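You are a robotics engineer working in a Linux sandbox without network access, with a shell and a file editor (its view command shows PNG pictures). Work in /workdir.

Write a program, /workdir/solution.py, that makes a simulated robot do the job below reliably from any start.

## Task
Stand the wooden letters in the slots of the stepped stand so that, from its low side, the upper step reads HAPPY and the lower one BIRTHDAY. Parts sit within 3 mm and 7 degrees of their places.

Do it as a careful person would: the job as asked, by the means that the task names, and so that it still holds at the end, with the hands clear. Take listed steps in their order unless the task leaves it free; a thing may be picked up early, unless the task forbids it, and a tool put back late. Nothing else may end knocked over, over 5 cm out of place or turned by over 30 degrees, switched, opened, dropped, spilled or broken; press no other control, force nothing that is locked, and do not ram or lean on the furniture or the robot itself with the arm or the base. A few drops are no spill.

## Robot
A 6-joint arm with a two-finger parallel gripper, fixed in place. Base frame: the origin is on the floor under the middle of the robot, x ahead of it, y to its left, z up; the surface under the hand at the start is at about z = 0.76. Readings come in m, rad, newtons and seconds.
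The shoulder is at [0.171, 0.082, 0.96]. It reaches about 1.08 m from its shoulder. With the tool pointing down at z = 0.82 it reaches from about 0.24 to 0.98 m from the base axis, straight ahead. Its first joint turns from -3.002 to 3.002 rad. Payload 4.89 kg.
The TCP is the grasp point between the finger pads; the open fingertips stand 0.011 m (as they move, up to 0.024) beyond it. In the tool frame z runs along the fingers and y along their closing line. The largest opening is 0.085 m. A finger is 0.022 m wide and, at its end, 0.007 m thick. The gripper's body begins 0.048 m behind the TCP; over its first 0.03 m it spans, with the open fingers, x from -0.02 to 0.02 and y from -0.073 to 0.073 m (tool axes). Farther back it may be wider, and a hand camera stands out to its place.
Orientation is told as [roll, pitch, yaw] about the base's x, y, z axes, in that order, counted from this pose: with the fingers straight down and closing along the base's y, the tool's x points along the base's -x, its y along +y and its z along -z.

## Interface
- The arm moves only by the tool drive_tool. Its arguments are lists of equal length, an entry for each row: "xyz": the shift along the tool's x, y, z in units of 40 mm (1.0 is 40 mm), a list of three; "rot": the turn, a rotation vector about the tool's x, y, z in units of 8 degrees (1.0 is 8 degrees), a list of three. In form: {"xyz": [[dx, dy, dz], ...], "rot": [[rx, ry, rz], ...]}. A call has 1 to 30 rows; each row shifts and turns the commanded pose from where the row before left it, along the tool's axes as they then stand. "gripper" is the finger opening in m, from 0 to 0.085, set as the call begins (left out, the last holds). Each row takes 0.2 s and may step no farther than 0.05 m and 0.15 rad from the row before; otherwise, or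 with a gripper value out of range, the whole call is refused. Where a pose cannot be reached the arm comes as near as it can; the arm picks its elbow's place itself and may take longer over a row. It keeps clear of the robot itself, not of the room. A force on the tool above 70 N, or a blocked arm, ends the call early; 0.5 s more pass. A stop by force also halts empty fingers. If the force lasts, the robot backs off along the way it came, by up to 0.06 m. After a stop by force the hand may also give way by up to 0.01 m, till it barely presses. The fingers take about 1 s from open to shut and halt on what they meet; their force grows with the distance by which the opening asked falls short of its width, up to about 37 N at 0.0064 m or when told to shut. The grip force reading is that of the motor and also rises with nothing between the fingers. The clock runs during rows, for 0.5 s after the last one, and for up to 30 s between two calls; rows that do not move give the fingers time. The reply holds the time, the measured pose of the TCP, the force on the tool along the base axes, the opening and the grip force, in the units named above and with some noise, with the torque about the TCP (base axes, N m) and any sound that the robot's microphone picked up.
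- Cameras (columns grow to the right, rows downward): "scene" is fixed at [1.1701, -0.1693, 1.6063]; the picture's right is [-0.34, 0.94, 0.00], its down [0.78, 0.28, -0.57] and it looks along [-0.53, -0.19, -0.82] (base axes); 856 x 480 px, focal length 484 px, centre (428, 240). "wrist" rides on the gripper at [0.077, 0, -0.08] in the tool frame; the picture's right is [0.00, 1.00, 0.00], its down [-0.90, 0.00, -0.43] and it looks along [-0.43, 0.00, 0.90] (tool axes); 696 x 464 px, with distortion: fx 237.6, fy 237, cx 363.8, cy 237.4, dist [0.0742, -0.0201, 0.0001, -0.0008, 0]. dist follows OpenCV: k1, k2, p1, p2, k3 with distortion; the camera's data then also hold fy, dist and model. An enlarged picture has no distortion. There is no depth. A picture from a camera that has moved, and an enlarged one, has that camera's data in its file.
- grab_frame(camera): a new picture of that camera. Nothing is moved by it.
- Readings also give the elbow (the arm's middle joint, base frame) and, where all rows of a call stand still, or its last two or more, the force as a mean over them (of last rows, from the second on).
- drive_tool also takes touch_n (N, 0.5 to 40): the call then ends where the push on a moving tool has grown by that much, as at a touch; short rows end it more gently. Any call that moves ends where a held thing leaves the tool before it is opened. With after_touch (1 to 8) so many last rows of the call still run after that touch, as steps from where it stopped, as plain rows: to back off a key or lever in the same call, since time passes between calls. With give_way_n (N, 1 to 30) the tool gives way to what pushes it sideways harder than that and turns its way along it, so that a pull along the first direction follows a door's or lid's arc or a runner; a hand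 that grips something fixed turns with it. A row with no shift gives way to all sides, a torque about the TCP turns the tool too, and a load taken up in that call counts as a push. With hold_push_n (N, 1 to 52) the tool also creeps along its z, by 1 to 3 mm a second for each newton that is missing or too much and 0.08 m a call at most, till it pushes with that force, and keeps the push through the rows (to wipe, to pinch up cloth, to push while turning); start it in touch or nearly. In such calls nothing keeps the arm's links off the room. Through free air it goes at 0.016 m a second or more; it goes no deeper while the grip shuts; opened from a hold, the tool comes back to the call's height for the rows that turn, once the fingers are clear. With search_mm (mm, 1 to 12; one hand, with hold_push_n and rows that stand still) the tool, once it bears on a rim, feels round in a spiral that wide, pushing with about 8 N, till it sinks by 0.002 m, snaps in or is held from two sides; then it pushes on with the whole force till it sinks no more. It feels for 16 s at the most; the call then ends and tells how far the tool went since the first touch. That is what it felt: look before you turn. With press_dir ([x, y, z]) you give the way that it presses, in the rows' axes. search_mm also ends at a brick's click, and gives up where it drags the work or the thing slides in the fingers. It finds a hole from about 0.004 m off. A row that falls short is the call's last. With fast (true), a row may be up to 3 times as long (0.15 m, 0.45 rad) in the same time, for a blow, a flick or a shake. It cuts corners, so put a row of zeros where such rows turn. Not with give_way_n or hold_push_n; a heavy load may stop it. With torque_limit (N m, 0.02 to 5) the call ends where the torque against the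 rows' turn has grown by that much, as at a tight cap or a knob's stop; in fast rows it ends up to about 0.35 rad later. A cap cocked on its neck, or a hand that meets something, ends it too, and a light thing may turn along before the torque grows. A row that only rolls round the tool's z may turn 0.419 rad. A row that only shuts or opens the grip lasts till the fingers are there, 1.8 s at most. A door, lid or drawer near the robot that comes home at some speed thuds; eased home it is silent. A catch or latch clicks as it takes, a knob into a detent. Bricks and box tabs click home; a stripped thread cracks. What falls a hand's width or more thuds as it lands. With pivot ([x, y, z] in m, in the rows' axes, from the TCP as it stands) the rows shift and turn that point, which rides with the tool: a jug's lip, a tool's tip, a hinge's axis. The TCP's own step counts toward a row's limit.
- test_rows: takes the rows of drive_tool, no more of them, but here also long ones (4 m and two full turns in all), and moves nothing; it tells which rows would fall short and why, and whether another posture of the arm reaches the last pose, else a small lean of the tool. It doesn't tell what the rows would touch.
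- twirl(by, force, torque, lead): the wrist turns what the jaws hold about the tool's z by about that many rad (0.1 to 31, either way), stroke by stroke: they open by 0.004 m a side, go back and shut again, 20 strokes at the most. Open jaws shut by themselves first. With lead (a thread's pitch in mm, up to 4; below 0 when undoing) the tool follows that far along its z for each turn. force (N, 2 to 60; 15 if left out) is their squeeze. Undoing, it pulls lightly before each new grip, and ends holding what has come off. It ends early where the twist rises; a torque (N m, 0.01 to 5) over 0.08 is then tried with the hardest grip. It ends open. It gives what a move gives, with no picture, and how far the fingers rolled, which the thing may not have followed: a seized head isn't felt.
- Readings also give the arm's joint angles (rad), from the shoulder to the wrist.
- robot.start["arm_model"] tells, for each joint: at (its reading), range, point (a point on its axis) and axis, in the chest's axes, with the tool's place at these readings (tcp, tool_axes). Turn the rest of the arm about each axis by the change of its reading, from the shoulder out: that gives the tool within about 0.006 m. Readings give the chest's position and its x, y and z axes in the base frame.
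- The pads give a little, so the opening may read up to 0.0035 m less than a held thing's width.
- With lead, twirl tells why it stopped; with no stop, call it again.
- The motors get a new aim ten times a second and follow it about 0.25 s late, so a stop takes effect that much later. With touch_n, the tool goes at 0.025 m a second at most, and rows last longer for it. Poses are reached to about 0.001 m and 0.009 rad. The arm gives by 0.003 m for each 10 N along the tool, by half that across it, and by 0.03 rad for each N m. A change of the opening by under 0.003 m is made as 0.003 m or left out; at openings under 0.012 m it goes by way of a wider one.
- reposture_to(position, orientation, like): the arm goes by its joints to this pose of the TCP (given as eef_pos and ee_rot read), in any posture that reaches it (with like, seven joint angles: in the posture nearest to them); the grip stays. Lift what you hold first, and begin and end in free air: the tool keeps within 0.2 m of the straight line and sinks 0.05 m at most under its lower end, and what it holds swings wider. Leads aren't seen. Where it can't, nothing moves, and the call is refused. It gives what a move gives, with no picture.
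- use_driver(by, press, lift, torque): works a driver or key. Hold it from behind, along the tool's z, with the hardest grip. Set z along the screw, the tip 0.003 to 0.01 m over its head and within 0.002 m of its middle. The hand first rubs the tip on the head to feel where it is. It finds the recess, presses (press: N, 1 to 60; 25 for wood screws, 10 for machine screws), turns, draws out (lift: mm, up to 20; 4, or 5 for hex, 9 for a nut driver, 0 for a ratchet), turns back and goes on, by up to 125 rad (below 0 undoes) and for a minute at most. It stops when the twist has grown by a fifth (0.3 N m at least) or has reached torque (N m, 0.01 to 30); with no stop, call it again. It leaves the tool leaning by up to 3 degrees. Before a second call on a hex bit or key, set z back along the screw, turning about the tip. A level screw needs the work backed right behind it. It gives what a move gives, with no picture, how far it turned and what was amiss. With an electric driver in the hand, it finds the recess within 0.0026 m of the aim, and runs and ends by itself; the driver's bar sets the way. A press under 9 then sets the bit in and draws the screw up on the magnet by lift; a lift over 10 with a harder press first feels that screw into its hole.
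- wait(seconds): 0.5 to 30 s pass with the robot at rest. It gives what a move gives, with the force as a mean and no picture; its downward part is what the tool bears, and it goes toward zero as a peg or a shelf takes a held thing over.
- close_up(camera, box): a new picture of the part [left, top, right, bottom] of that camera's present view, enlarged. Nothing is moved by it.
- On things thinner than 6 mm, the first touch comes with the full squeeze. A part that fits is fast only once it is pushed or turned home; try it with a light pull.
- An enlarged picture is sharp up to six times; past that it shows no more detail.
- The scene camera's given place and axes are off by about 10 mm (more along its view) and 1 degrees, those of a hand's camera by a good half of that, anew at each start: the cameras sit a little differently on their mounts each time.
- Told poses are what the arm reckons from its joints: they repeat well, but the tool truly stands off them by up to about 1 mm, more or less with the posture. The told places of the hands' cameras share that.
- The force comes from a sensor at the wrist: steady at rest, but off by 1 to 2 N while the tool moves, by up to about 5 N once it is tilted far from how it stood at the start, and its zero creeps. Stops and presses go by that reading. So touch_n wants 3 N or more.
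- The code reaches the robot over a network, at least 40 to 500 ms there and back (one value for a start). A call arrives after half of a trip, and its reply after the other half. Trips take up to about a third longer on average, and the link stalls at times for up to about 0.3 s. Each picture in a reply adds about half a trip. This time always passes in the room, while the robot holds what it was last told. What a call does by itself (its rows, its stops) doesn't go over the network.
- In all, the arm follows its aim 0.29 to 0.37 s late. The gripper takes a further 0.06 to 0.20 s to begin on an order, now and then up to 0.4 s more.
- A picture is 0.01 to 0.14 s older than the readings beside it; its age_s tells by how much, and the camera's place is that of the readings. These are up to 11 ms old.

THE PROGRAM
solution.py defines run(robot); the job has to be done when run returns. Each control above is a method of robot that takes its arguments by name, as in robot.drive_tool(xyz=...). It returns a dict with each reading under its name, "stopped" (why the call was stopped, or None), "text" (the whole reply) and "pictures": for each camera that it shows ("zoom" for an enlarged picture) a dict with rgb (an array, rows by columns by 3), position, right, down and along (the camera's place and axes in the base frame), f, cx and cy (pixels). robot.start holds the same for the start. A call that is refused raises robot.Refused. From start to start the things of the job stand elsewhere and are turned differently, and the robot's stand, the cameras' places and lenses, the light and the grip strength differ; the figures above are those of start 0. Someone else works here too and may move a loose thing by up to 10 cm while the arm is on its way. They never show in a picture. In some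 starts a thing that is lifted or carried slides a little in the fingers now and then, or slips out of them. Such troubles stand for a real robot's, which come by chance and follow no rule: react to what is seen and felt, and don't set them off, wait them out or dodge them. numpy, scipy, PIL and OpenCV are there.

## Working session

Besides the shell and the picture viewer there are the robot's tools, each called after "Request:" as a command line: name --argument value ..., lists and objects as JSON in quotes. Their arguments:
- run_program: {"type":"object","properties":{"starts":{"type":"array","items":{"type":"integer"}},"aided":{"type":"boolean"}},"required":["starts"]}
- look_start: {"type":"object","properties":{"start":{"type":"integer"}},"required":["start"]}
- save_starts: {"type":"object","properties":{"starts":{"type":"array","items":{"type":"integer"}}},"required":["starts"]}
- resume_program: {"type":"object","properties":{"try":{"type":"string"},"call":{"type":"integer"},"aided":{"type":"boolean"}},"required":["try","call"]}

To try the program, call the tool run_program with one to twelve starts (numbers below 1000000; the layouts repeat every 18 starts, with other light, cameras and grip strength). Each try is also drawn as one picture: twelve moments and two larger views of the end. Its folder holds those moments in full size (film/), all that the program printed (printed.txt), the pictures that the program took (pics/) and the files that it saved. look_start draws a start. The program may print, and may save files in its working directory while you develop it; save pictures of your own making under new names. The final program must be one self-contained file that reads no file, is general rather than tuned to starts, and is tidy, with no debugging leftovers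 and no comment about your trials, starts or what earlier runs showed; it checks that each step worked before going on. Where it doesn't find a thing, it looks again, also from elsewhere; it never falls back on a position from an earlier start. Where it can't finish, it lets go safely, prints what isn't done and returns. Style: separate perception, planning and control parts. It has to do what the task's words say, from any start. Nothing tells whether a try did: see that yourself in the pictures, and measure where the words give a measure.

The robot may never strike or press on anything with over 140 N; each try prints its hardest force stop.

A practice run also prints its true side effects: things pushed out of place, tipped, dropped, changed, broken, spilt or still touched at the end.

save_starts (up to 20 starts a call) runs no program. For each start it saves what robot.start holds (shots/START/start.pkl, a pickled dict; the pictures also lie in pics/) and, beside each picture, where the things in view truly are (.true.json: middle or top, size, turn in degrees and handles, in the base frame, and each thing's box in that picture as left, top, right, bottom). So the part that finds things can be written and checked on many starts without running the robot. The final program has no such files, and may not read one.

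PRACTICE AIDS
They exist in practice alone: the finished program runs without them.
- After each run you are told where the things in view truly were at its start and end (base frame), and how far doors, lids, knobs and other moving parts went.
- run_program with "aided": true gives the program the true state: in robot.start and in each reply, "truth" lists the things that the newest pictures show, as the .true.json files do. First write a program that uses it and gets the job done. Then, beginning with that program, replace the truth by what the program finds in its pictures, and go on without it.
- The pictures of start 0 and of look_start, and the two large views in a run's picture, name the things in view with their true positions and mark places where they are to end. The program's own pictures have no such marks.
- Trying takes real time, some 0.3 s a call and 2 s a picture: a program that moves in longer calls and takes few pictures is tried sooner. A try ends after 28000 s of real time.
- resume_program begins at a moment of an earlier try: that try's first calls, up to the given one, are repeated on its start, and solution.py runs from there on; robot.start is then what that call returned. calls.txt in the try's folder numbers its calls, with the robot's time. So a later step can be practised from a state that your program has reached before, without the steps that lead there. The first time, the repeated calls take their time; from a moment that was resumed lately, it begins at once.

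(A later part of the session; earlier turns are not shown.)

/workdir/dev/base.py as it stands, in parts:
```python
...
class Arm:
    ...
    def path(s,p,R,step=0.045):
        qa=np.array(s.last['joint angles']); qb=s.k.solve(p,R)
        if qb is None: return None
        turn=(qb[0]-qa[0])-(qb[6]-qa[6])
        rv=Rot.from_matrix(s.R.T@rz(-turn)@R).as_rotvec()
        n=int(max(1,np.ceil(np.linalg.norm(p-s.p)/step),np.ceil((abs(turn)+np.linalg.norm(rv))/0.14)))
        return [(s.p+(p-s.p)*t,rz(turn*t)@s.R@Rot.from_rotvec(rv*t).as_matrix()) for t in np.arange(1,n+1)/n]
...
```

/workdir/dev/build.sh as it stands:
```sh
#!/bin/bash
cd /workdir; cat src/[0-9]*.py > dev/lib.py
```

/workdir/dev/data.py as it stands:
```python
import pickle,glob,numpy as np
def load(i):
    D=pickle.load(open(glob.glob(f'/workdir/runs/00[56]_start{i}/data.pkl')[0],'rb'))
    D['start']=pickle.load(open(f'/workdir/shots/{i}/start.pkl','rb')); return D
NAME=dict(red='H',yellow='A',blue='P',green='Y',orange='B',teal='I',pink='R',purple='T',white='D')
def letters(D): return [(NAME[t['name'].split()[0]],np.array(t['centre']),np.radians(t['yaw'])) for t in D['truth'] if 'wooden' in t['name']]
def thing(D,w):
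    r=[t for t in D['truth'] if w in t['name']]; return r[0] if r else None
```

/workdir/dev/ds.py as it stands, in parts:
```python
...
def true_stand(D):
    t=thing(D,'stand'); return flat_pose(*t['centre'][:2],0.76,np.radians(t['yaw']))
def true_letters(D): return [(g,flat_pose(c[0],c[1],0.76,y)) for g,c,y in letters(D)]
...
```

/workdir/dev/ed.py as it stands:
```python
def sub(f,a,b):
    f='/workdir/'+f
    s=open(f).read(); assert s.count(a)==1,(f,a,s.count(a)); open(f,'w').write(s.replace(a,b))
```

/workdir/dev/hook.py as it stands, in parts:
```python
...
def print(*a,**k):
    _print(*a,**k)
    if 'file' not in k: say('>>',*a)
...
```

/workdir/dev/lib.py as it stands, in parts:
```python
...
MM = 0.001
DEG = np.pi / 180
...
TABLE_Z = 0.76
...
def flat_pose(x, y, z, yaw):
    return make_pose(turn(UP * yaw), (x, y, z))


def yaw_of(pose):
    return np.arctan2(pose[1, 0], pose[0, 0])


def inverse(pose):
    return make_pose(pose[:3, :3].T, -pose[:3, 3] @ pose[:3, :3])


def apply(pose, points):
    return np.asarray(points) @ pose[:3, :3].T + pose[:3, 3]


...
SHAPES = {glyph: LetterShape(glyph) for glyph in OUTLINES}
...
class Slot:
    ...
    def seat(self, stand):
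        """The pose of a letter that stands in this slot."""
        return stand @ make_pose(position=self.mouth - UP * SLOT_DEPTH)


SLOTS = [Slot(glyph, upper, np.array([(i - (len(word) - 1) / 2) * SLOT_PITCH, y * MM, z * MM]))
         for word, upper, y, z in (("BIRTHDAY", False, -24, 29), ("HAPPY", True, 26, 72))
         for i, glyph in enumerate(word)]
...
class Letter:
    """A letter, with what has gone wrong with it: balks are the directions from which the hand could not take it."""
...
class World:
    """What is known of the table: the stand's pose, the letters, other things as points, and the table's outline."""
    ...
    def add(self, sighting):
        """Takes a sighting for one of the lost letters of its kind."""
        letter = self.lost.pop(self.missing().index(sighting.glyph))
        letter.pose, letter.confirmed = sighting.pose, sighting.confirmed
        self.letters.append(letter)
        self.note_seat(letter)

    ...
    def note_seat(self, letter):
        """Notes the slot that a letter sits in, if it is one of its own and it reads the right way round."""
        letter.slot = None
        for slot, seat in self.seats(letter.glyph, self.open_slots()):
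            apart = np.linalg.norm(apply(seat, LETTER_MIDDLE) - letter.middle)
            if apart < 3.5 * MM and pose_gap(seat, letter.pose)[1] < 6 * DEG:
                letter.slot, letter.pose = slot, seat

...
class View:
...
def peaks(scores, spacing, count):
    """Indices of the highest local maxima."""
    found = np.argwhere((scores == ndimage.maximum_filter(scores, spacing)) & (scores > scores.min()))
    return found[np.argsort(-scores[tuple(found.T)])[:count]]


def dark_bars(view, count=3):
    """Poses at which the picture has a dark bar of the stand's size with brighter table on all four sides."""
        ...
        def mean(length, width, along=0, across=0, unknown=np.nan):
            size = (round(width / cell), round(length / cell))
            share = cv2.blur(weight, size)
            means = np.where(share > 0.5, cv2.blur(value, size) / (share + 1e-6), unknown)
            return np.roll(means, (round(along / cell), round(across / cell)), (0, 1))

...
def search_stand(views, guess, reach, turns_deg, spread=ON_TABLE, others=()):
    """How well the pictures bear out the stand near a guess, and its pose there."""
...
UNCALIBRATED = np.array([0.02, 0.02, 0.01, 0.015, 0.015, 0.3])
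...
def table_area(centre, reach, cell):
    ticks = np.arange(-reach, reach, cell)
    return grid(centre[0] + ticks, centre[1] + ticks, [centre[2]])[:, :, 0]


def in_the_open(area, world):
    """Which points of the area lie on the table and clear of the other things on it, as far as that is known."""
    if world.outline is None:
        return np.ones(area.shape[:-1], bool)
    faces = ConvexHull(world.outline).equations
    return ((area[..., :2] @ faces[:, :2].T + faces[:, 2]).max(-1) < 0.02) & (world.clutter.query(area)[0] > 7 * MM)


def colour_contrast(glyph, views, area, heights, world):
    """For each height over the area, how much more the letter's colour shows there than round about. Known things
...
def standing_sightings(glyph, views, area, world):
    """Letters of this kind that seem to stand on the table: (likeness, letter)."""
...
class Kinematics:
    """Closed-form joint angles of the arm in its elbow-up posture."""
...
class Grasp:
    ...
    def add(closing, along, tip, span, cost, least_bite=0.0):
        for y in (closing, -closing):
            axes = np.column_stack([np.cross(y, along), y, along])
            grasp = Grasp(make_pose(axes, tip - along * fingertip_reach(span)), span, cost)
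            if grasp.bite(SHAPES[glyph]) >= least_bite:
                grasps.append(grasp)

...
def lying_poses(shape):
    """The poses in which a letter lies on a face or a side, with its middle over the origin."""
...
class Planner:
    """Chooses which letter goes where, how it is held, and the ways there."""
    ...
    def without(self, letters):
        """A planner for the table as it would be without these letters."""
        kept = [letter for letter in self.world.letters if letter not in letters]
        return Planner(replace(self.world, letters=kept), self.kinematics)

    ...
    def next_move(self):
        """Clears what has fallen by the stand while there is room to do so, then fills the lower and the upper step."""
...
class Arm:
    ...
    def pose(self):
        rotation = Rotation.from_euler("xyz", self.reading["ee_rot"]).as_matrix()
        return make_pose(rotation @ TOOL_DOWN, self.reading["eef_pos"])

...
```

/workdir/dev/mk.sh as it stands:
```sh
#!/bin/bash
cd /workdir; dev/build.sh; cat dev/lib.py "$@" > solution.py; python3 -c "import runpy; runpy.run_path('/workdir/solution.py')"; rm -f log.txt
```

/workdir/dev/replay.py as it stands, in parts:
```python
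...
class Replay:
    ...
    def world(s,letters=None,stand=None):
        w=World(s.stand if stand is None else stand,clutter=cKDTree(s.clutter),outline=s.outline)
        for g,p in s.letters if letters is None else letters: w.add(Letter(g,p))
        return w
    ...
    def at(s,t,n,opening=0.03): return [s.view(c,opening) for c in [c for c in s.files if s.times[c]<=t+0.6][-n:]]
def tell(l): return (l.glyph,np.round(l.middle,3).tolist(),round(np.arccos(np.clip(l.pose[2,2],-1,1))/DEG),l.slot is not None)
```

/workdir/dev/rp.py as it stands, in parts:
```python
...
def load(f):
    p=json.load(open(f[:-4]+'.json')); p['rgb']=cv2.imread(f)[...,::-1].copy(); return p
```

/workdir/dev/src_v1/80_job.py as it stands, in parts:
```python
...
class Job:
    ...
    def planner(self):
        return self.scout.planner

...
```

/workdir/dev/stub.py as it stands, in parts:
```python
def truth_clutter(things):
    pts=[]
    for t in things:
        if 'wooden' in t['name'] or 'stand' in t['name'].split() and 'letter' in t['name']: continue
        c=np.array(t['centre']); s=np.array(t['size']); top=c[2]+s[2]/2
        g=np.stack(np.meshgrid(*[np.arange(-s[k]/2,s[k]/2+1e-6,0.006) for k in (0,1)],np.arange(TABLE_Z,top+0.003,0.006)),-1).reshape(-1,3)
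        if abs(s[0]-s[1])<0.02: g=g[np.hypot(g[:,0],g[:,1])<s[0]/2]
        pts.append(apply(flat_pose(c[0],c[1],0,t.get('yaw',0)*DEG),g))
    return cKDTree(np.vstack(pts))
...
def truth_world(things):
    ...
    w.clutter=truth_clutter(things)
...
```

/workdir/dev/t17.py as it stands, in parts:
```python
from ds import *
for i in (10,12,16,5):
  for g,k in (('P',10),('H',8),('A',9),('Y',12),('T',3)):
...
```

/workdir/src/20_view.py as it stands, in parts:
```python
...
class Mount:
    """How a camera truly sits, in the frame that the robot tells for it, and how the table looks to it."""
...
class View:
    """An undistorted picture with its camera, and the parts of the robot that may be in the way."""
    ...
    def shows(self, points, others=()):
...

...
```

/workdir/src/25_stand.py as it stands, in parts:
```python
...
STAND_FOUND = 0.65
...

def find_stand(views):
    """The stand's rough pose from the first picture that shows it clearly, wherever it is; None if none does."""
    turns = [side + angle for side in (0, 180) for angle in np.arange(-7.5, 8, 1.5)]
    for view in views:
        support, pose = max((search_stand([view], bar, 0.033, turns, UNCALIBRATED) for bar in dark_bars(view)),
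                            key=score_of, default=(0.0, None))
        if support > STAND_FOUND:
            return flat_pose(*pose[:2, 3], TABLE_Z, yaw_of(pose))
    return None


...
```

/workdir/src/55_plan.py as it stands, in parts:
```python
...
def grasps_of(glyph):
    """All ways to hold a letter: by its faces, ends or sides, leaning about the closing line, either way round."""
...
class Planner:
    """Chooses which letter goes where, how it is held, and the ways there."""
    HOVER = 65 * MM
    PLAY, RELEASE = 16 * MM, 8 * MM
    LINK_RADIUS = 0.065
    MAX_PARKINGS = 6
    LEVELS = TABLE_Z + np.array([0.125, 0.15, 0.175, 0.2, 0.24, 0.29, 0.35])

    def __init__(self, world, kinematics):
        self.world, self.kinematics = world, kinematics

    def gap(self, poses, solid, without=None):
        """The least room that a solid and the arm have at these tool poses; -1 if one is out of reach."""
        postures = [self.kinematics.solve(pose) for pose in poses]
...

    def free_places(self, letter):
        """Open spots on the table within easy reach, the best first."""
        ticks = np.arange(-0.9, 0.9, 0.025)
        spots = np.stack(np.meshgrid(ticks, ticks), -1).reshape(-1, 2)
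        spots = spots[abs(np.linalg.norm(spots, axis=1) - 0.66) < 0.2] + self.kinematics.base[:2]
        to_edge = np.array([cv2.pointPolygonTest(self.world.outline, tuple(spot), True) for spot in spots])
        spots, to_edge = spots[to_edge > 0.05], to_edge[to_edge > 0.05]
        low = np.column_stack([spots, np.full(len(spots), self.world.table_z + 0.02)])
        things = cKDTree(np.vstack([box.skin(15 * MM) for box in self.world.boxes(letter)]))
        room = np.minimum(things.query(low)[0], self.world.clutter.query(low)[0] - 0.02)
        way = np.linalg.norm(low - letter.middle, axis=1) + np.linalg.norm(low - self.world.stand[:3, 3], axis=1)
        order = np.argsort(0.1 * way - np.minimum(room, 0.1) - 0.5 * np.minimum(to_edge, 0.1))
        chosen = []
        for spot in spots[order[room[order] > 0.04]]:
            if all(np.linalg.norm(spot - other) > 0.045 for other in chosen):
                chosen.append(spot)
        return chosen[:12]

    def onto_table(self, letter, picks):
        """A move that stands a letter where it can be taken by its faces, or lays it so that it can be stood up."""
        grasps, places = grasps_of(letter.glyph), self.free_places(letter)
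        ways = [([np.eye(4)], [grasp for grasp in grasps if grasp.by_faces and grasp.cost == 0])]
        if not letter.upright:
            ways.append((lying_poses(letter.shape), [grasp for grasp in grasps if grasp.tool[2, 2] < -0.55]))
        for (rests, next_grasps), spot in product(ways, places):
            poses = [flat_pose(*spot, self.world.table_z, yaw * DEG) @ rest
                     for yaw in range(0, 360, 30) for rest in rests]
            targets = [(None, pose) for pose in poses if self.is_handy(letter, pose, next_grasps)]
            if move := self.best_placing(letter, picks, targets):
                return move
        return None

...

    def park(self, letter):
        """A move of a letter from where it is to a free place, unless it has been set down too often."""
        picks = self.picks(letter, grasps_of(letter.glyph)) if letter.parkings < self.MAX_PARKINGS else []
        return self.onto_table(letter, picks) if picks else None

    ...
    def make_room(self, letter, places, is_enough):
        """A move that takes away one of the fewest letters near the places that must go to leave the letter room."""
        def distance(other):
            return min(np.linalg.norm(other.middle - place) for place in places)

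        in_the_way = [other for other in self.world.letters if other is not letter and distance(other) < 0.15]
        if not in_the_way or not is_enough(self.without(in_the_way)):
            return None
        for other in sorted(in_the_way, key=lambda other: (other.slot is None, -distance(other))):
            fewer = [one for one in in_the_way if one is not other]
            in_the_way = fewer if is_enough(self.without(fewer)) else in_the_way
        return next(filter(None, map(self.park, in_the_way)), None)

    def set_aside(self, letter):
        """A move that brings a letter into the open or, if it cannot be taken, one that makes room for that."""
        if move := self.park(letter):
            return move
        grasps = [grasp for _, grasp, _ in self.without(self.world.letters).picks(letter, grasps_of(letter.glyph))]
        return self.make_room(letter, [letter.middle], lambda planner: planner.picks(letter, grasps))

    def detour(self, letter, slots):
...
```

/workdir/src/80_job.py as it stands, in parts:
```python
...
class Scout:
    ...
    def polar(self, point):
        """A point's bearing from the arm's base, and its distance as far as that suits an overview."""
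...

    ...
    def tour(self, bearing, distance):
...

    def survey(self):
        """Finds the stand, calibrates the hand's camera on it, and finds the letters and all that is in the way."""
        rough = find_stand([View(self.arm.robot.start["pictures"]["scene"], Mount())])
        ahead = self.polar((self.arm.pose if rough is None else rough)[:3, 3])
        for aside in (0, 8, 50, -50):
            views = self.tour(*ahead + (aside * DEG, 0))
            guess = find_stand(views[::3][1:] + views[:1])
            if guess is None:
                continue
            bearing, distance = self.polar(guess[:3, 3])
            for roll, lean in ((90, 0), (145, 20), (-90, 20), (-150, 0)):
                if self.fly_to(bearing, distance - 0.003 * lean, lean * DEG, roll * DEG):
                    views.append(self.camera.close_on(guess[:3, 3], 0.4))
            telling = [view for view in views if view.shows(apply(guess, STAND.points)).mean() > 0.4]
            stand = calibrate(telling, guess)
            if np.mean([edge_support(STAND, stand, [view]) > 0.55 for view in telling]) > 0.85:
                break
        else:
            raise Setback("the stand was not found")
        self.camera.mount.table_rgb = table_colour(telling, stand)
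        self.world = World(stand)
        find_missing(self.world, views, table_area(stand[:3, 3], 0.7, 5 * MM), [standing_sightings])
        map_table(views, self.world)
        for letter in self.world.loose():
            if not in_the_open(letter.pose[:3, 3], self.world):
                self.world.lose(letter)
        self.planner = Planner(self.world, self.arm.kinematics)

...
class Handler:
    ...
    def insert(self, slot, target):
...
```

```bash
cd /workdir/dev; export OMP_NUM_THREADS=1; head -c 1500 ../runs/020_start106/log.txt; cat > t18.py <<'E'
from replay import *
import ds
run=sys.argv[1]; i=int(run.split('start')[1])%18; L=ds.true_letters(ds.load(i))
os.path.exists(f'/tmp/replay_{run}.pkl') and os.remove(f'/tmp/replay_{run}.pkl')
R=Replay(run); t=float(open(R.dir+'/log.txt').readline().split()[0])+0.6; V=R.at(t,40,0.085); full=R.world(); w=World(R.stand)
area=table_area(R.stand[:3,3],0.7,5*MM)
c=colour_contrast('H',V,area,(0.022,0.038,0.054),w).mean(0)
print([(np.round(area[x,y][:2],3).tolist(),round(float(c[x,y]),2)) for x,y in peaks(c,9,12)])
for g,q in L:
    if g=='H': print(np.round(q[:3,3],3), in_the_open(q[:3,3],full), full.clutter.query(q[:3,3])[0])
print([(round(s,2),tell(l)) for s,l in standing_sightings('H',V,area,w)])
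print([(round(s,2),tell(l)) for s,l in standing_sightings('H',V,area,full)])
E
python3 t18.py 020_start106
```

```text
50 calibrated 8 [ 0.8505 -0.2852  0.7597] 45.87 [0.8  0.82 0.83]
50 LOOKED 19 A73/79/9 B82/34/44 D72/40 H40/71/26 I74 P74/74 R69/37 T78 Y76/75/13 missing ['H'] []
117   stand 0.83 0.4 -0.1 -0.0 | 0.0 -0.0 -0.0
117    seated []
117    standi [(0.67, 'H', [204, 213, 30], 0, 0)]
117    fallen [(0.68, 'H', [204, 213, 30], 0, 0)]
117 LOOKED 24 B76 T76(-0.1 -0.2 -0.3 | -0.0 0.0 179.9) Y74 Y78(0.2 -0.5 0.2 | -0.0 -0.1 -179.7) I80(0.0 -0.1 0.3 | 0.0 -0.0 179.6) P70 P80 A82(0.4 -0.2 0.1 | -0.0 0.0 179.4) D67 H70 R74 missing [] []
117 MOVE B slot 15 tilt 0 cost 0.9 [ 0.605 -0.531  0.79 ] real 238
156   sight B 0.85 0.0 0.2 -0.0 | -0.0 -0.0 -0.2
163   along 12 B 0.79 -0.3 -0.1 0.0 | 0.0 -0.0 0.0
167   along 16 B 0.79 -0.1 0.1 0.0 | 0.0 -0.0 0.0
167   stand 0.82 -0.4 0.0 -0.0 | -0.0 -0.0 0.0
178   lower -0.2 0.3 0.4 -0.2 | 0.3 -0.1 -0.0
181   stand 0.85 -0.0 0.2 -0.0 | -0.0 -0.0 0.0
181   along 14 B 0.86 0.0 0.5 -0.5 | -0.0 -0.0 0.0
181 MOVE I slot 15 tilt 0 cost 1.0 [ 0.94  -0.056  0.791] real 288
195   sight I 0.84 -0.1 -0.2 -0.1 | 0.0 -0.0 0.3
202   along 12 I 0.69 0.1 0.1 -0.1 | 0.0 -0.0 -0.0
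206   along 16 I 0.79 0.1 -0.2 -0.1 | -0.0 -0.0 0.0
206   stand 0.81 -0.0 -0.1 -0.0 | -0.0 -0.0 0.0
216   lower 2.0 -0.0 -0.3 2.0 | 0.2 -0.2 0.3
219   stand 0.8 0.1 -0.0 -0.0 | -0.0 -0.0 -0.1
219   along 14 I 0.91 0.0 -0.2 -0.3 | 0.0 -0.0 0.0
219 MOVE A slot 15 tilt 10 cost 1.4 [ 0.737 -0.163  0.791] real 332
230   sight A 0.9 0.3 -0.2 -0.0 | 0.0 -0.0 0.6
237   along 12 A 0.72 0.1 0.1 -0.0 | -0.[([0.6, -0.53], 0.3), ([0.62, -0.455], 0.22), ([0.84, 0.01], 0.21), ([0.74, 0.22], 0.15), ([1.29, -0.82], 0.1), ([1.325, -0.84], 0.09), ([0.7, -0.225], 0.08), ([0.15, -0.605], 0.08), ([0.78, 0.24], 0.08), ([0.58, 0.22], 0.06), ([1.36, -0.86], 0.06), ([0.32, -0.04], 0.05)]
[ 0.623 -0.462  0.76 ] True 0.10502731027500511
[0.84 0.01 0.76] True 0.3289126626688855
[(np.float64(0.44), ('H', [0.605, -0.531, 0.791], 0, False)), (np.float64(0.71), ('H', [0.623, -0.462, 0.791], 0, False))]
[(np.float64(0.47), ('H', [0.604, -0.531, 0.79], 0, False))]
```

```bash
cd /workdir/dev; export OMP_NUM_THREADS=1; head -40 ../runs/020_start106/calls.txt | cut -c1-150; cat > t19.py <<'E'
from replay import *
import ds
R=Replay('020_start106'); t=50.6; V=R.at(t,40,0.085)
for v in V: print(v.call,np.round(v.tool[:3,3],2),round(v.focal),v.shows(np.array([[.84,.01,.79]])))
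D=ds.load(16); print(Kinematics(D['start']).base, D['start']['eef_pos'])
E
python3 t19.py; for r in ../runs/018_* ../runs/019_* ../runs/020_*; do echo -n "$(sed -n 2p $r/log.txt | cut -d' ' -f2,3); "; done
```

```text
1 6.2 s drive_tool
2 6.3 s close_up
3 6.4 s close_up
4 6.5 s close_up
5 9.6 s drive_tool
6 9.7 s close_up
7 9.8 s close_up
8 9.9 s close_up
9 13.4 s drive_tool
10 13.5 s close_up
11 13.6 s close_up
12 13.7 s close_up
13 17.0 s drive_tool
14 17.1 s close_up
15 17.2 s close_up
16 17.3 s close_up
17 20.4 s drive_tool
18 20.5 s close_up
19 20.6 s close_up
20 20.7 s close_up
21 34.4 s drive_tool
22 34.4 s close_up
23 37.7 s drive_tool
24 37.8 s close_up
25 44.5 s drive_tool
26 46.5 s drive_tool
27 46.6 s close_up
28 50.1 s drive_tool
29 50.1 s close_up
30 86.8 s drive_tool
31 88.7 s drive_tool
32 88.7 s close_up
33 88.8 s close_up
34 88.9 s close_up
35 92.6 s drive_tool
36 92.7 s close_up
37 92.8 s close_up
38 92.9 s close_up
39 96.6 s drive_tool
40 96.7 s close_up
2 [ 0.45 -0.21  1.11] 245 [ True]
3 [ 0.45 -0.21  1.11] 489 [False]
4 [ 0.45 -0.21  1.11] 489 [False]
6 [ 0.28 -0.38  1.11] 245 [False]
7 [ 0.28 -0.38  1.11] 489 [False]
8 [ 0.28 -0.38  1.11] 489 [False]
10 [ 0.07 -0.64  1.11] 245 [False]
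11 [ 0.07 -0.64  1.11] 489 [False]
12 [ 0.07 -0.64  1.11] 489 [False]
14 [ 0.35 -0.57  1.11] 245 [False]
15 [ 0.35 -0.57  1.11] 489 [False]
16 [ 0.35 -0.57  1.11] 489 [False]
18 [ 0.56 -0.4   1.11] 245 [False]
19 [ 0.56 -0.4   1.11] 489 [False]
20 [ 0.56 -0.4   1.11] 489 [False]
22 [ 0.78 -0.26  1.11] 496 [False]
24 [ 0.72 -0.24  1.11] 520 [False]
27 [ 0.72 -0.24  1.11] 528 [False]
29 [ 0.78 -0.26  1.11] 466 [False]
[ 6.010e-02 -1.000e-04  9.599e-01] [0.3456, -0.436, 1.0353]
LOOKED 25; LOOKED 28; LOOKED 28; LOOKED 28; LOOKED 28; ; LOOKED 28; LOOKED 28; LOOKED 28; ; ; LOOKED 28; LOOKED 28; LOOKED 28; LOOKED 28; LOOKED 28; LOOKED 28; LOOKED 28; LOOKED 28; LOOKED 28; LOOKED 28; LOOKED 28; LOOKED 28; LOOKED 19; 
```

Request:
save_starts --starts '[106]'

```text
shots/106: start.pkl, pics/000_scene.true.json, pics/000_wrist.true.json
```

```bash
cd /workdir/dev; export OMP_NUM_THREADS=1; cat ds.py; ls ../shots | tr '\n' ' '; cat > t20.py <<'E'
from ds import *
for i in map(int,sys.argv[1:]):
    s=pickle.load(open(f'/workdir/shots/{i}/start.pkl','rb')); v=View(s['pictures']['scene'],Mount())
    turns = [side + angle for side in (0, 180) for angle in np.arange(-7.5, 8, 1.5)]
    print(i,[(round(float(sc),2),np.round(p[:2,3],2).tolist(),round(yaw_of(p)/DEG)) for sc,p in (search_stand([v], bar, 0.033, turns, UNCALIBRATED) for bar in dark_bars(v))],flush=True)
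E
python3 t20.py 106 16
```

```text
import sys; sys.path.insert(0,'/workdir/dev')
from lib import *
import lib, pickle, time
from data import load, letters, thing
def hand_at(pose,opening=0.085):
    T=make_pose(pose[1],pose[0]); return [b.grown(0.004).placed(T) for b in finger_boxes(opening)+HAND_BODY[:1]]
def views(D):
    wm,sm=Mount(),Mount(); out=[]
    for d in D['views']:
        v=View(d['pic'],wm,hand_at(d['pose'])) if d['cam']=='wrist' else View(d['pic'],sm)
        v.tag=d['tag']; v.rec=d; out.append(v)
    return out,wm,sm
def true_stand(D):
    t=thing(D,'stand'); return flat_pose(*t['centre'][:2],0.76,np.radians(t['yaw']))
def true_letters(D): return [(g,flat_pose(c[0],c[1],0.76,y)) for g,c,y in letters(D)]
def draw(v,items,im=None,r=10):
    im=v.rgb[:,:,::-1].copy() if im is None else im
    for shape,pose in items:
        for u in v.edges_of(shape,pose)[1]: cv2.circle(im,tuple(np.round(u*16).astype(int)),r,(0,255,0),-1,cv2.LINE_AA,4)
    return im
def sheet(ims,cols,name='a',size=None):
    if size: ims=[cv2.resize(i,size,interpolation=cv2.INTER_AREA) for i in ims]
    ims=list(ims)
    while len(ims)%cols: ims.append(ims[0]*0)
    cv2.imwrite(f'/workdir/view/{name}.png',np.vstack([np.hstack(ims[k:k+cols]) for k in range(0,len(ims),cols)]))
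0 1 10 106 11 12 13 14 15 16 17 2 3 4 5 6 7 8 9 106 [(0.58, [0.85, -0.27], 45), (0.17, [0.3, 0.17], -166), (0.15, [0.36, 0.14], 23)]
16 [(0.54, [0.8, -0.26], -134), (0.28, [-0.22, -1.16], 32), (0.15, [0.38, 0.17], 29)]
```

```bash
cd /workdir/dev; export OMP_NUM_THREADS=1; python3 - <<'E'
from ds import *
import json
for i in list(range(18))+[106]:
    s=pickle.load(open(f'/workdir/shots/{i}/start.pkl','rb')); b=Kinematics(s).base
    T=json.load(open(f'/workdir/shots/{i}/pics/000_scene.true.json')); T=T if isinstance(T,list) else list(T.values())[0]
    st=[t for t in T if 'stand' in t['name']][0]; c=np.array(st.get('centre') or st.get('middle') or st.get('top'))
    e=np.array(s['eef_pos'])-b; c=c-b
    v=View(s['pictures']['scene'],Mount()); turns = [side + angle for side in (0, 180) for angle in np.arange(-7.5, 8, 1.5)]
    R=[(round(float(sc),2),np.round(p[:2,3]-b[:2],2).tolist()) for sc,p in (search_stand([v], bar, 0.033, turns, UNCALIBRATED) for bar in dark_bars(v))]
    print(i,'hand',round(np.arctan2(e[1],e[0])/DEG),'stand',round(np.arctan2(c[1],c[0])/DEG),round(np.hypot(*c[:2]),2),np.round(c[:2],2),R,flush=True)
E
```

```text
Traceback (most recent call last):
  File "<stdin>", line 6, in <module>
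TypeError: 'float' object is not iterable
```

View /workdir/shots/106/pics/000_scene.png

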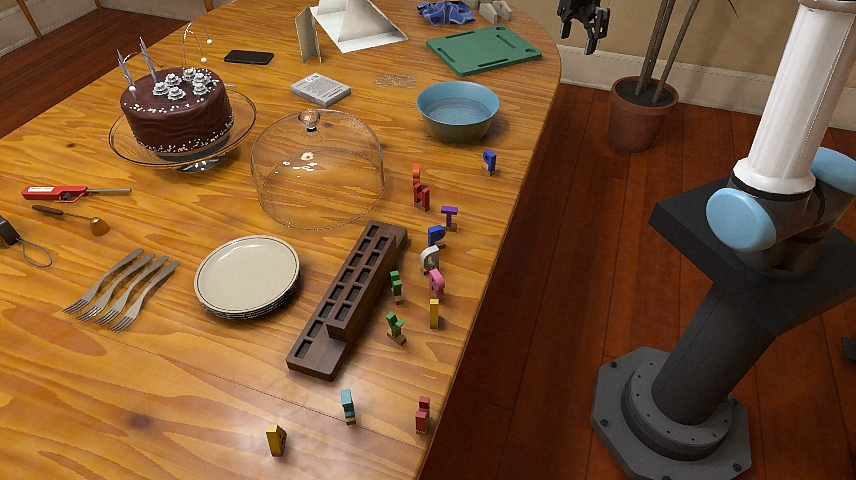

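```bash
cd /workdir/dev; export OMP_NUM_THREADS=1; python3 - <<'E'
from ds import *
for i in list(range(18)):
    s=pickle.load(open(f'/workdir/shots/{i}/start.pkl','rb')); b=Kinematics(s).base
    c=true_stand(load(i))[:3,3]
    e=np.array(s['eef_pos'])-b; c=c-b
    v=View(s['pictures']['scene'],Mount()); turns = [side + angle for side in (0, 180) for angle in np.arange(-7.5, 8, 1.5)]
    R=[(round(float(sc),2),round(float(np.linalg.norm(p[:2,3]-b[:2]-c[:2])),2)) for sc,p in (search_stand([v], bar, 0.033, turns, UNCALIBRATED) for bar in dark_bars(v))]
    print(i,'hand',round(np.arctan2(e[1],e[0])/DEG),'stand',round(np.arctan2(c[1],c[0])/DEG),round(np.hypot(*c[:2]),2),R,flush=True)
E
```

```text
0 hand -40 stand -33 0.78 [(0.84, 0.0), (0.19, 0.53), (0.24, 0.71)]
1 hand -10 stand -54 0.64 [(0.78, 0.01), (0.29, 1.92), (0.19, 0.49)]
2 hand -15 stand -26 0.8 [(0.95, 0.01), (0.3, 0.59), (0.36, 0.44)]
3 hand 15 stand -25 0.74 [(0.81, 0.01), (0.25, 1.17), (0.33, 1.91)]
4 hand -60 stand -28 0.73 [(0.92, 0.01), (0.34, 0.08), (0.39, 0.98)]
5 hand -53 stand -32 0.77 [(0.69, 0.03), (0.21, 0.37), (0.18, 0.77)]
6 hand 3 stand -21 0.72 [(0.74, 0.04), (0.4, 0.79), (0.12, 0.66)]
7 hand -30 stand -19 0.66 [(0.84, 0.01), (0.13, 0.5), (0.25, 0.68)]
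8 hand -30 stand -29 0.73 [(0.83, 0.02), (0.1, 0.6), (0.19, 0.51)]
9 hand -66 stand -29 0.73 [(0.4, 1.63), (0.92, 0.01), (0.13, 0.61)]
10 hand -36 stand -31 0.72 [(0.87, 0.01), (0.19, 0.49), (0.31, 0.52)]
11 hand 16 stand -19 0.68 [(0.18, 0.55), (0.88, 0.02), (0.37, 0.08)]
12 hand -54 stand -20 0.72 [(0.79, 0.03), (0.12, 0.59), (0.12, 0.63)]
13 hand -51 stand -17 0.78 [(0.92, 0.01), (0.26, 0.71), (0.27, 0.87)]
14 hand -5 stand -24 0.75 [(0.94, 0.02), (0.24, 0.51), (0.07, 0.42)]
15 hand -74 stand -34 0.69 [(0.88, 0.04), (0.16, 0.54), (0.21, 1.29)]
16 hand -57 stand -20 0.84 [(0.54, 0.06), (0.28, 1.38), (0.15, 0.65)]
17 hand -77 stand -30 0.63 [(0.81, 0.01), (0.22, 0.95), (0.16, 0.52)]
```

```bash
cd /workdir && python3 - <<'E'
import sys; sys.path.insert(0,'dev')
from ed import sub
sub('src/25_stand.py','''def find_stand(views):''','''def find_stand(views, least=STAND_FOUND):''')
sub('src/25_stand.py','''        if support > STAND_FOUND:
            return flat_pose(*pose[:2, 3], TABLE_Z''','''        if support > least:
            return flat_pose(*pose[:2, 3], TABLE_Z''')
sub('src/80_job.py','''["scene"], Mount())])''','''["scene"], Mount())], least=0.45)''')
sub('src/80_job.py','''            bearing, distance = self.polar(guess[:3, 3])
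            for roll''','''            bearing, distance = self.polar(guess[:3, 3])
            if abs(bearing - ahead[0] - aside * DEG) > 15 * DEG:
                views = self.tour(bearing, distance)
            for roll''')
sub('src/55_plan.py','''    def park(self, letter):
        """A move of a letter from where it is to a free place, unless it has been set down too often."""
        picks = self.picks(letter, grasps_of(letter.glyph)) if letter.parkings < self.MAX_PARKINGS else []
''','''    def park(self, letter, grasps=None):
        """A move of a letter from where it is to a free place, unless it has been set down too often."""
        picks = self.picks(letter, grasps or grasps_of(letter.glyph)) if letter.parkings < self.MAX_PARKINGS else []
''')
sub('src/55_plan.py','''        return self.make_room(letter, [letter.middle], lambda planner: planner.picks(letter, grasps))
''','''        return self.make_room(letter, [letter.middle], lambda planner: grasps and planner.park(letter, grasps))
''')
E
dev/build.sh; cd dev; export OMP_NUM_THREADS=1; ls /tmp/world*.pkl | wc -l; timeout 570 python3 t17.py
```

```text
18
10 P [1. 0. 0.] BAD I* I* I* I* I* I* I 333
```

```bash
cd /workdir/dev; export OMP_NUM_THREADS=1; cat > t21.py <<'E'
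from ds import *
i,g,k=10,'P',10
D=load(i); w0=pickle.load(open(f'/tmp/world{i}.pkl','rb')); rng=np.random.default_rng(i+k)
w=World(w0.stand,clutter=w0.clutter,outline=w0.outline); P=Planner(w,Kinematics(D['start']))
for s in SLOTS[:8]+(SLOTS[11:12] if k>8 else []):
    if s is not SLOTS[k]: w.add(Letter(s.glyph,s.seat(w.stand)))
opts=[q for rest in lying_poses(SHAPES[g]) for yaw in range(0,360,90) if abs((q:=flat_pose(rng.uniform(-.08,.08),-0.004,0.029,yaw*DEG)@rest)[1,1])>0.9]
q=opts[rng.integers(len(opts))]; w.add(Letter(g,w.stand@q)); L=w.letters[-1]
def show(ps): return [(round(c,1),round(gr.span*1000),np.round((inverse(w.stand)@L.pose@gr.tool)[:3,2],2).tolist()) for c,gr,o in ps]
print(np.round(q,2)); t=time.time()
print('free',show(P.without(w.letters).picks(L,grasps_of(g))),time.time()-t)
for _ in range(3):
    t=time.time(); print('now',show(P.picks(L,grasps_of(g))),time.time()-t); t=time.time(); print(P.park(L) is not None,time.time()-t); t=time.time()
    m=P.next_move(); print(m.letter.glyph,np.round(apply(inverse(w.stand),m.target[:3,3]),3),time.time()-t,flush=True); m.letter.pose=m.target; m.letter.parkings+=not m.slot; w.note_seat(m.letter)
E
timeout 570 python3 t21.py
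```

```text
[[-0.   -0.    1.   -0.09]
 [ 0.   -1.   -0.   -0.  ]
 [ 1.    0.    0.    0.05]
 [ 0.    0.    0.    1.  ]]
free [(np.float64(5.2), 62, [0.0, 0.77, -0.64]), (np.float64(8.1), 62, [0.0, 0.64, -0.77]), (np.float64(9.1), 62, [0.0, 0.64, -0.77])] 3.747286796569824
now [] 1.9535858631134033
False 1.9264707565307617
I [-0.044 -0.133 -0.   ] 64.1105854511261
now [] 3.6065776348114014
False 3.9137425422668457
I [-0.044 -0.133 -0.   ] 72.21561121940613
now [] 1.9215586185455322
False 3.750208616256714
I [-0.044 -0.133 -0.   ] 88.6862199306488
```

```bash
cd /workdir && python3 - <<'E'
import sys; sys.path.insert(0,'dev')
from ed import sub
f='src/55_plan.py'
sub(f,'''    def free_places(self, letter):
        """Open spots on the table within easy reach, the best first."""''','''    def free_places(self, letter, shunned):
        """Open spots on the table within easy reach and away from the shunned points, the best first."""''')
sub(f,'''        to_edge = np.array([cv2.pointPolygonTest''','''        for point in shunned:
            spots = spots[np.linalg.norm(spots - point[:2], axis=1) > self.NEARBY]
        to_edge = np.array([cv2.pointPolygonTest''')
sub(f,'''    def onto_table(self, letter, picks):''','''    def onto_table(self, letter, picks, shunned=()):''')
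sub(f,'''self.free_places(letter)
''','''self.free_places(letter, shunned)
''')
sub(f,'''    def park(self, letter, grasps=None):''','''    def park(self, letter, grasps=None, shunned=()):''')
sub(f,'''        return self.onto_table(letter, picks) if picks else None''','''        return self.onto_table(letter, picks, shunned) if picks else None''')
sub(f,'''distance(other) < 0.15]''','''distance(other) < self.NEARBY]''')
sub(f,'''        return next(filter(None, map(self.park, in_the_way)), None)''','''        return next(filter(None, (self.park(other, shunned=places) for other in in_the_way)), None)''')
sub(f,'''    LINK_RADIUS = 0.065
''','''    LINK_RADIUS, NEARBY = 0.065, 0.18
''')
E
dev/build.sh; cd dev; export OMP_NUM_THREADS=1; sed -e 's/for i in (10,12,16,5)/for i in map(int,sys.argv[1:])/' -i t17.py; (timeout 570 python3 t17.py 10 16 > /tmp/a.txt 2>&1 & timeout 570 python3 t17.py 12 5 > /tmp/b.txt 2>&1; wait); cat /tmp/a.txt /tmp/b.txt
```

```text
12 P [-1.  0.  0.] ok I* T* P* I T P 126
12 H [-1.  0.  0.] ok I* T* H* I T H* H 105
12 A [ 1.   0.  -0.2] BAD  5
```

```bash
cd /workdir; ps aux | grep -c "t17" ; cat /tmp/a.txt /tmp/b.txt; grep -n "shunned\|NEARBY" src/55_plan.py
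```

```text
1
12 P [-1.  0.  0.] ok I* T* P* I T P 126
12 H [-1.  0.  0.] ok I* T* H* I T H* H 105
12 A [ 1.   0.  -0.2] BAD  5
113:    LINK_RADIUS, NEARBY = 0.065, 0.18
192:    def free_places(self, letter, shunned):
193:        """Open spots on the table within easy reach and away from the shunned points, the best first."""
197:        for point in shunned:
198:            spots = spots[np.linalg.norm(spots - point[:2], axis=1) > self.NEARBY]
212:    def onto_table(self, letter, picks, shunned=()):
214:        grasps, places = grasps_of(letter.glyph), self.free_places(letter, shunned)
231:    def park(self, letter, grasps=None, shunned=()):
234:        return self.onto_table(letter, picks, shunned) if picks else None
246:        in_the_way = [other for other in self.world.letters if other is not letter and distance(other) < self.NEARBY]
252:        return next(filter(None, (self.park(other, shunned=places) for other in in_the_way)), None)
```

```bash
cd /workdir/dev; export OMP_NUM_THREADS=1; sed -i 's/for _ in range(3):/for _ in range(5):/' t21.py; timeout 560 python3 t21.py
```

```text
[[-0.   -0.    1.   -0.09]
 [ 0.   -1.   -0.   -0.  ]
 [ 1.    0.    0.    0.05]
 [ 0.    0.    0.    1.  ]]
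free [(np.float64(5.2), 62, [0.0, 0.77, -0.64]), (np.float64(8.1), 62, [0.0, 0.64, -0.77]), (np.float64(9.1), 62, [0.0, 0.64, -0.77])] 1.9924283027648926
now [] 1.8389546871185303
False 1.8657901287078857
I [-0.291 -0.027 -0.   ] 49.724841594696045
now [] 1.2069363594055176
False 1.2239625453948975
I [-0.11  -0.024  0.017] 43.667646646499634
now [] 1.8885161876678467
False 1.9275057315826416
I [-0.291 -0.027 -0.   ] 51.81940698623657
now [] 1.8156123161315918
False 1.842085838317871
I [-0.11  -0.024  0.017] 36.70693826675415
now [] 1.2066717147827148
False 1.2064437866210938
I [-0.291 -0.027 -0.   ] 37.696208477020264
```

```bash
cd /workdir && python3 - <<'E'
import sys; sys.path.insert(0,'dev')
from ed import sub
f='src/55_plan.py'
sub(f,'''        in_the_way = [other for other in self.world.letters if other is not letter and distance(other) < self.NEARBY]
''','''        nearby = [other for other in self.world.letters if other is not letter and distance(other) < self.NEARBY]
        in_the_way = [other for other in nearby if self.without(nearby).picks(other, grasps_of(other.glyph))]
''')
E
dev/build.sh; cd dev; export OMP_NUM_THREADS=1; (timeout 500 python3 t17.py 10 > /tmp/a.txt 2>&1 & timeout 500 python3 t17.py 16 > /tmp/b.txt 2>&1; wait); cat /tmp/a.txt /tmp/b.txt
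```

```text
16 P [-1.  0.  0.] BAD  37
16 H [-1.  0.  0.] BAD  28
16 A [-1.   0.  -0.2] BAD  26
16 Y [ 1.  0. -0.] BAD  27
16 T [-1.  0.  0.] BAD  17
```

```bash
cd /workdir/dev; export OMP_NUM_THREADS=1; cat >> t21.py <<'E'
E
sed -i 's/for _ in range(5):/_p=Planner.park\ndef park(s,l,grasps=None,shunned=()):\n    r=_p(s,l,grasps,shunned); print("   park",l.glyph,"".join(o.glyph for o in s.world.letters),r is not None,flush=True); return r\nPlanner.park=park\nfor _ in range(2):/' t21.py; timeout 560 python3 t21.py
```

```text
[[-0.   -0.    1.   -0.09]
 [ 0.   -1.   -0.   -0.  ]
 [ 1.    0.    0.    0.05]
 [ 0.    0.    0.    1.  ]]
free [(np.float64(5.2), 62, [0.0, 0.77, -0.64]), (np.float64(8.1), 62, [0.0, 0.64, -0.77]), (np.float64(9.1), 62, [0.0, 0.64, -0.77])] 1.9725592136383057
now [] 1.4918932914733887
   park P BIRTHDAYPP False
False 1.2726988792419434
   park P BIRTHDAYPP False
   park P YP True
   park P AYP True
   park P DAYP True
   park P DAYPP True
   park P BDAYPP True
   park P BHDAYPP True
   park P BIHDAYPP False
   park P BTHDAYPP False
   park P BRHDAYPP True
   park I BIRTHDAYPP True
I [-0.291 -0.027 -0.   ] 50.31021070480347
now [] 1.262728214263916
   park P BIRTHDAYPP False
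False 1.293851613998413
   park P BIRTHDAYPP False
   park P IYP True
   park P IAYP True
   park P IDAYP True
   park P IDAYPP True
   park P BIDAYPP True
   park P BIHDAYPP True
   park P BITHDAYPP False
   park P BIRHDAYPP True
   park T BIRTHDAYPP False
I [-0.11  -0.024  0.017] 53.66472792625427
```

```bash
cd /workdir && python3 - <<'E'
import sys; sys.path.insert(0,'dev')
from ed import sub
f='src/55_plan.py'
sub(f,'''        nearby = [other for other in self.world.letters if other is not letter and distance(other) < self.NEARBY]
        in_the_way = [other for other in nearby if self.without(nearby).picks(other, grasps_of(other.glyph))]
''','''        in_the_way = [other for other in self.world.letters if other is not letter and distance(other) < self.NEARBY
                      and self.picks(other, grasps_of(other.glyph))]
''')
E
dev/build.sh; cd dev; export OMP_NUM_THREADS=1; cat t_plan.py; (timeout 550 python3 t17.py 10 12 > /tmp/a.txt 2>&1 & timeout 550 python3 t_plan.py > /tmp/b.txt 2>&1; wait); cat /tmp/a.txt /tmp/b.txt
```

```text
from ds import *
exec(open('/workdir/dev/stub.py').read())
for i in map(int,sys.argv[1:]) if sys.argv[1:] else range(18):
    D=load(i); w=pickle.load(open(f'/tmp/world{i}.pkl','rb')); K=Kinematics(D['start']); P=Planner(w,K); t=time.time(); log=[]; cur=make_pose(TOOL_DOWN,D['start']['eef_pos'])
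    for n in range(20):
        m=P.next_move()
        if m is None: break
        a,b=m.letter.pose@m.grasp.tool,m.target@m.grasp.tool
        r0=P.route(cur,raised(a,P.HOVER),m.opening); r1=P.route(a,raised(b,P.HOVER),m.grasp.span,m.letter,inverse(m.grasp.tool))
        log.append(f"{m.letter.glyph}{'' if m.slot else '*'}{'' if m.grasp.by_faces else 'w'}{np.degrees(np.arccos(min(1,-a[2,2]))):.0f}/{m.cost:.1f}"+('' if r0 else '!r0')+(f"@{max(s[2,3] for s in r1)-.76:.2f}"[:1]+f"{(max(s[2,3] for s in r1)-.76)*100:.0f}" if r1 else '!r1'))
        m.letter.pose=m.target; m.letter.slot=m.slot; cur=raised(b,P.HOVER)
    print(i,len(w.letters),'left',len(w.open_slots()),round(time.time()-t),' '.join(log))
10 P [1. 0. 0.] BAD  32
10 H [-1.  0.  0.] BAD  31
10 A [ 1.   0.  -0.2] BAD  32
10 Y [-1.  0. -0.] ok I* T* Y* I T Y* Y 117
10 T [-1.  0.  0.] ok D* T* D T* T 66
12 P [-1.  0.  0.] ok I* T* P* I T P 107
12 H [-1.  0.  0.] ok I* T* H* I T H* H 100
12 A [ 1.   0.  -0.2] BAD  32
```

```bash
cd /workdir/dev; export OMP_NUM_THREADS=1; (timeout 570 python3 -u t_plan.py 0 1 2 3 4 5 6 7 8 > /tmp/a.txt 2>&1 & timeout 570 python3 -u t_plan.py 9 10 11 12 13 14 15 16 17 > /tmp/b.txt 2>&1; wait); cut -c1-230 /tmp/a.txt /tmp/b.txt
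```

```text
0 13 left 0 57 B0/0.6@15 Y0/1.0@14 H0/1.0@15 A0/1.2@15 I0/1.2@15 D0/1.3@15 T0/1.4@15 R0/1.4@15 H0/0.5@18 P0/0.7@18 A10/1.1@20 P0/1.4@20 Y20/1.9@20
1 13 left 0 47 B0/0.6@15 Y0/0.6@15 A0/1.0@15 H0/1.0@15 R0/1.2@14 I0/1.2@15 D0/1.4@15 T0/1.4@15 Y0/0.6@18 A0/0.6@18 H10/1.0@20 P10/1.1@20 P0/1.3@20
2 13 left 0 54 Y0/0.7@15 H0/1.1@15 T0/1.1@15 B0/0.9@15 A0/1.1@15 D0/1.4@15 I0/1.5@15 R0/1.3@15 P0/0.6@18 H0/0.7@20 P10/1.2@20 A30/4.6@20 Y*w30/2.2@13 Y10/1.1@20
3 13 left 0 43 Y0/0.6@15 B0/0.8@15 H0/1.1@15 I0/1.2@15 D0/1.3@15 R0/1.5@15 T0/1.9@15 A10/2.2@15 P0/0.7@18 H10/1.0@18 P10/1.1@20 A30/4.7@24 Y*40/2.6@13 Y10/1.1@20
4 13 left 0 57 B0/1.1@15 H0/1.1@15 Y0/0.7@15 T0/1.1@15 R0/1.3@15 D0/1.1@15 I0/1.3@15 A0/1.7@15 H0/0.6@18 P0/0.6@18 P10/1.1@20 A10/2.0@24 Y0/2.4@24
5 13 left 0 40 B0/0.6@15 Y0/0.7@15 H0/1.0@15 A0/1.1@15 I0/1.2@15 D0/1.3@15 R0/1.4@20 T0/1.6@15 A0/0.5@18 Y0/0.6@18 H10/1.0@20 P10/1.2@20 P0/1.7@20
6 13 left 0 49 B0/0.7@14 Y0/0.9@15 T0/1.0@15 I0/1.2@15 H0/1.3@15 A0/1.2@15 R0/1.4@15 D0/1.5@15 P0/0.6@18 H10/1.0@18 P10/1.6@29 Y10/1.7@20 A30/4.6@20
7 13 left 0 41 B0/0.8@14 Y0/0.9@15 H0/1.1@15 A0/1.2@15 R0/1.2@14 T0/1.2@15 I0/1.3@15 D0/1.3@15 A0/0.6@18 P0/0.7@18 Y20/1.4@20 P0/1.9@20 H30/2.1@20
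8 13 left 0 34 B0/0.6@15 Y0/1.0@15 D0/1.1@15 I0/1.1@15 H0/1.2@15 A0/1.3@15 R10/1.7@15 T20/2.9@18 H0/0.6@18 P0/0.7@18 P10/1.1@20 A10/2.0@24 Y*w30/2.4@14 Y10/1.0@20
9 13 left 0 53 Y0/0.8@15 B0/0.9@15 H0/1.1@15 A0/1.2@15 I0/1.2@15 T0/1.3@15 D0/2.1@15 R0/2.2@15 P0/0.5@18 H0/0.6@20 P10/0.9@20 Y10/1.1@20 A10/2.0@24
10 13 left 0 63 Y0/0.8@14 A0/1.0@15 T0/1.2@15 R0/1.2@15 D0/1.3@15 B0/0.8@15 I0/1.4@15 H0/1.9@15 P0/0.6@18 Y0/0.7@18 A10/1.0@20 P20/4.0@24 H*w15/1.7@13 H10/0.9@20
11 13 left 0 54 Y0/0.7@14 B0/0.8@15 A0/1.0@15 I0/1.3@15 H10/1.3@15 R0/1.7@15 D0/1.7@15 T*w30/2.5@18 T0/1.1@15 A0/0.5@18 P0/0.5@18 H10/1.0@20 P0/1.4@20 Y*w30/2.2@13 Y10/1.0@20
12 13 left 0 41 B0/0.6@15 Y0/1.0@14 A0/1.3@15 H0/1.3@15 R0/1.3@15 D0/1.5@15 T0/1.6@15 I30/4.6@18 Y0/0.5@18 P0/0.6@18 H0/0.6@18 P0/1.4@20 A20/2.6@24
13 13 left 0 34 Y0/0.8@14 I0/1.1@15 H0/1.2@14 D0/1.6@15 B0/1.6@15 T10/1.8@15 A20/2.5@18 R20/3.1@18 P0/0.5@18 P10/0.9@20 A20/1.4@20 Y10/1.6@20 H30/4.6@20
14 13 left 0 28 B0/0.6@15 H0/1.0@14 A0/1.1@15 T0/1.4@15 R0/1.2@15 Y20/1.4@15 D0/1.6@18 I10/2.4@15 P0/0.6@18 H0/0.7@20 P10/1.0@20 Y10/1.1@20 A*40/1.6@12 A0/1.3@20
15 13 left 0 39 Y0/0.7@14 R0/1.1@15 H0/1.1@15 T0/1.2@15 D0/1.2@15 I0/1.3@15 A0/1.2@15 B50/3.8@18 P0/0.5@18 H0/0.6@18 Y20/1.1@18 P0/1.3@20 A*40/2.6@13 A0/1.3@20
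16 13 left 0 52 B0/0.9@20 I0/1.0@15 A10/1.3@15 R0/1.2@15 T0/1.5@15 D0/1.5@15 H0/2.0@18 Y20/2.6@18 H0/0.6@18 P0/0.7@20 P10/1.2@20 Y30/5.8@24 A*w30/5.0@12 A0/1.1@20
17 13 left 0 49 Y0/0.8@15 B0/0.9@15 A0/1.1@15 H0/1.1@15 R0/1.1@14 D0/1.2@15 T0/1.3@15 I0/1.6@15 A0/0.6@18 Y0/0.7@18 H10/1.0@20 P10/1.1@20 P0/1.4@20
```

```bash
cd /workdir; dev/mk.sh; awk 'length>120{print FILENAME": "FNR}' solution.py; python3 -m pyflakes solution.py 2>&1 | head; python3 - <<'E'
import re,ast
s=open('/workdir/solution.py').read(); t=ast.parse(s); names=set()
for n in ast.walk(t):
    if isinstance(n,(ast.FunctionDef,ast.ClassDef)): names.add(n.name)
    if isinstance(n,ast.Name) and isinstance(n.ctx,ast.Store) and n.id.isupper(): names.add(n.id)
    if isinstance(n,ast.alias): names.add(n.asname or n.name)
print([n for n in sorted(names) if len(re.findall(r'\b'+n+r'\b',s))<2])
E
grep -n "open(\|pickle\|truth\|np.load\|np.save" solution.py; wc solution.py
```

```text
python3.13: No module named pyflakes
[]
888:def in_the_open(area, world):
923:    contrast = colour_contrast(glyph, views, area, (0.022, 0.038, 0.054), world).mean(0) * in_the_open(area, world)
1009:    contrast *= in_the_open(area, world) & (by_stand | (heights < 0.05)[:, None, None])
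1711:            if not in_the_open(letter.pose[:3, 3], self.world):
 2006 12119 99852 solution.py
```

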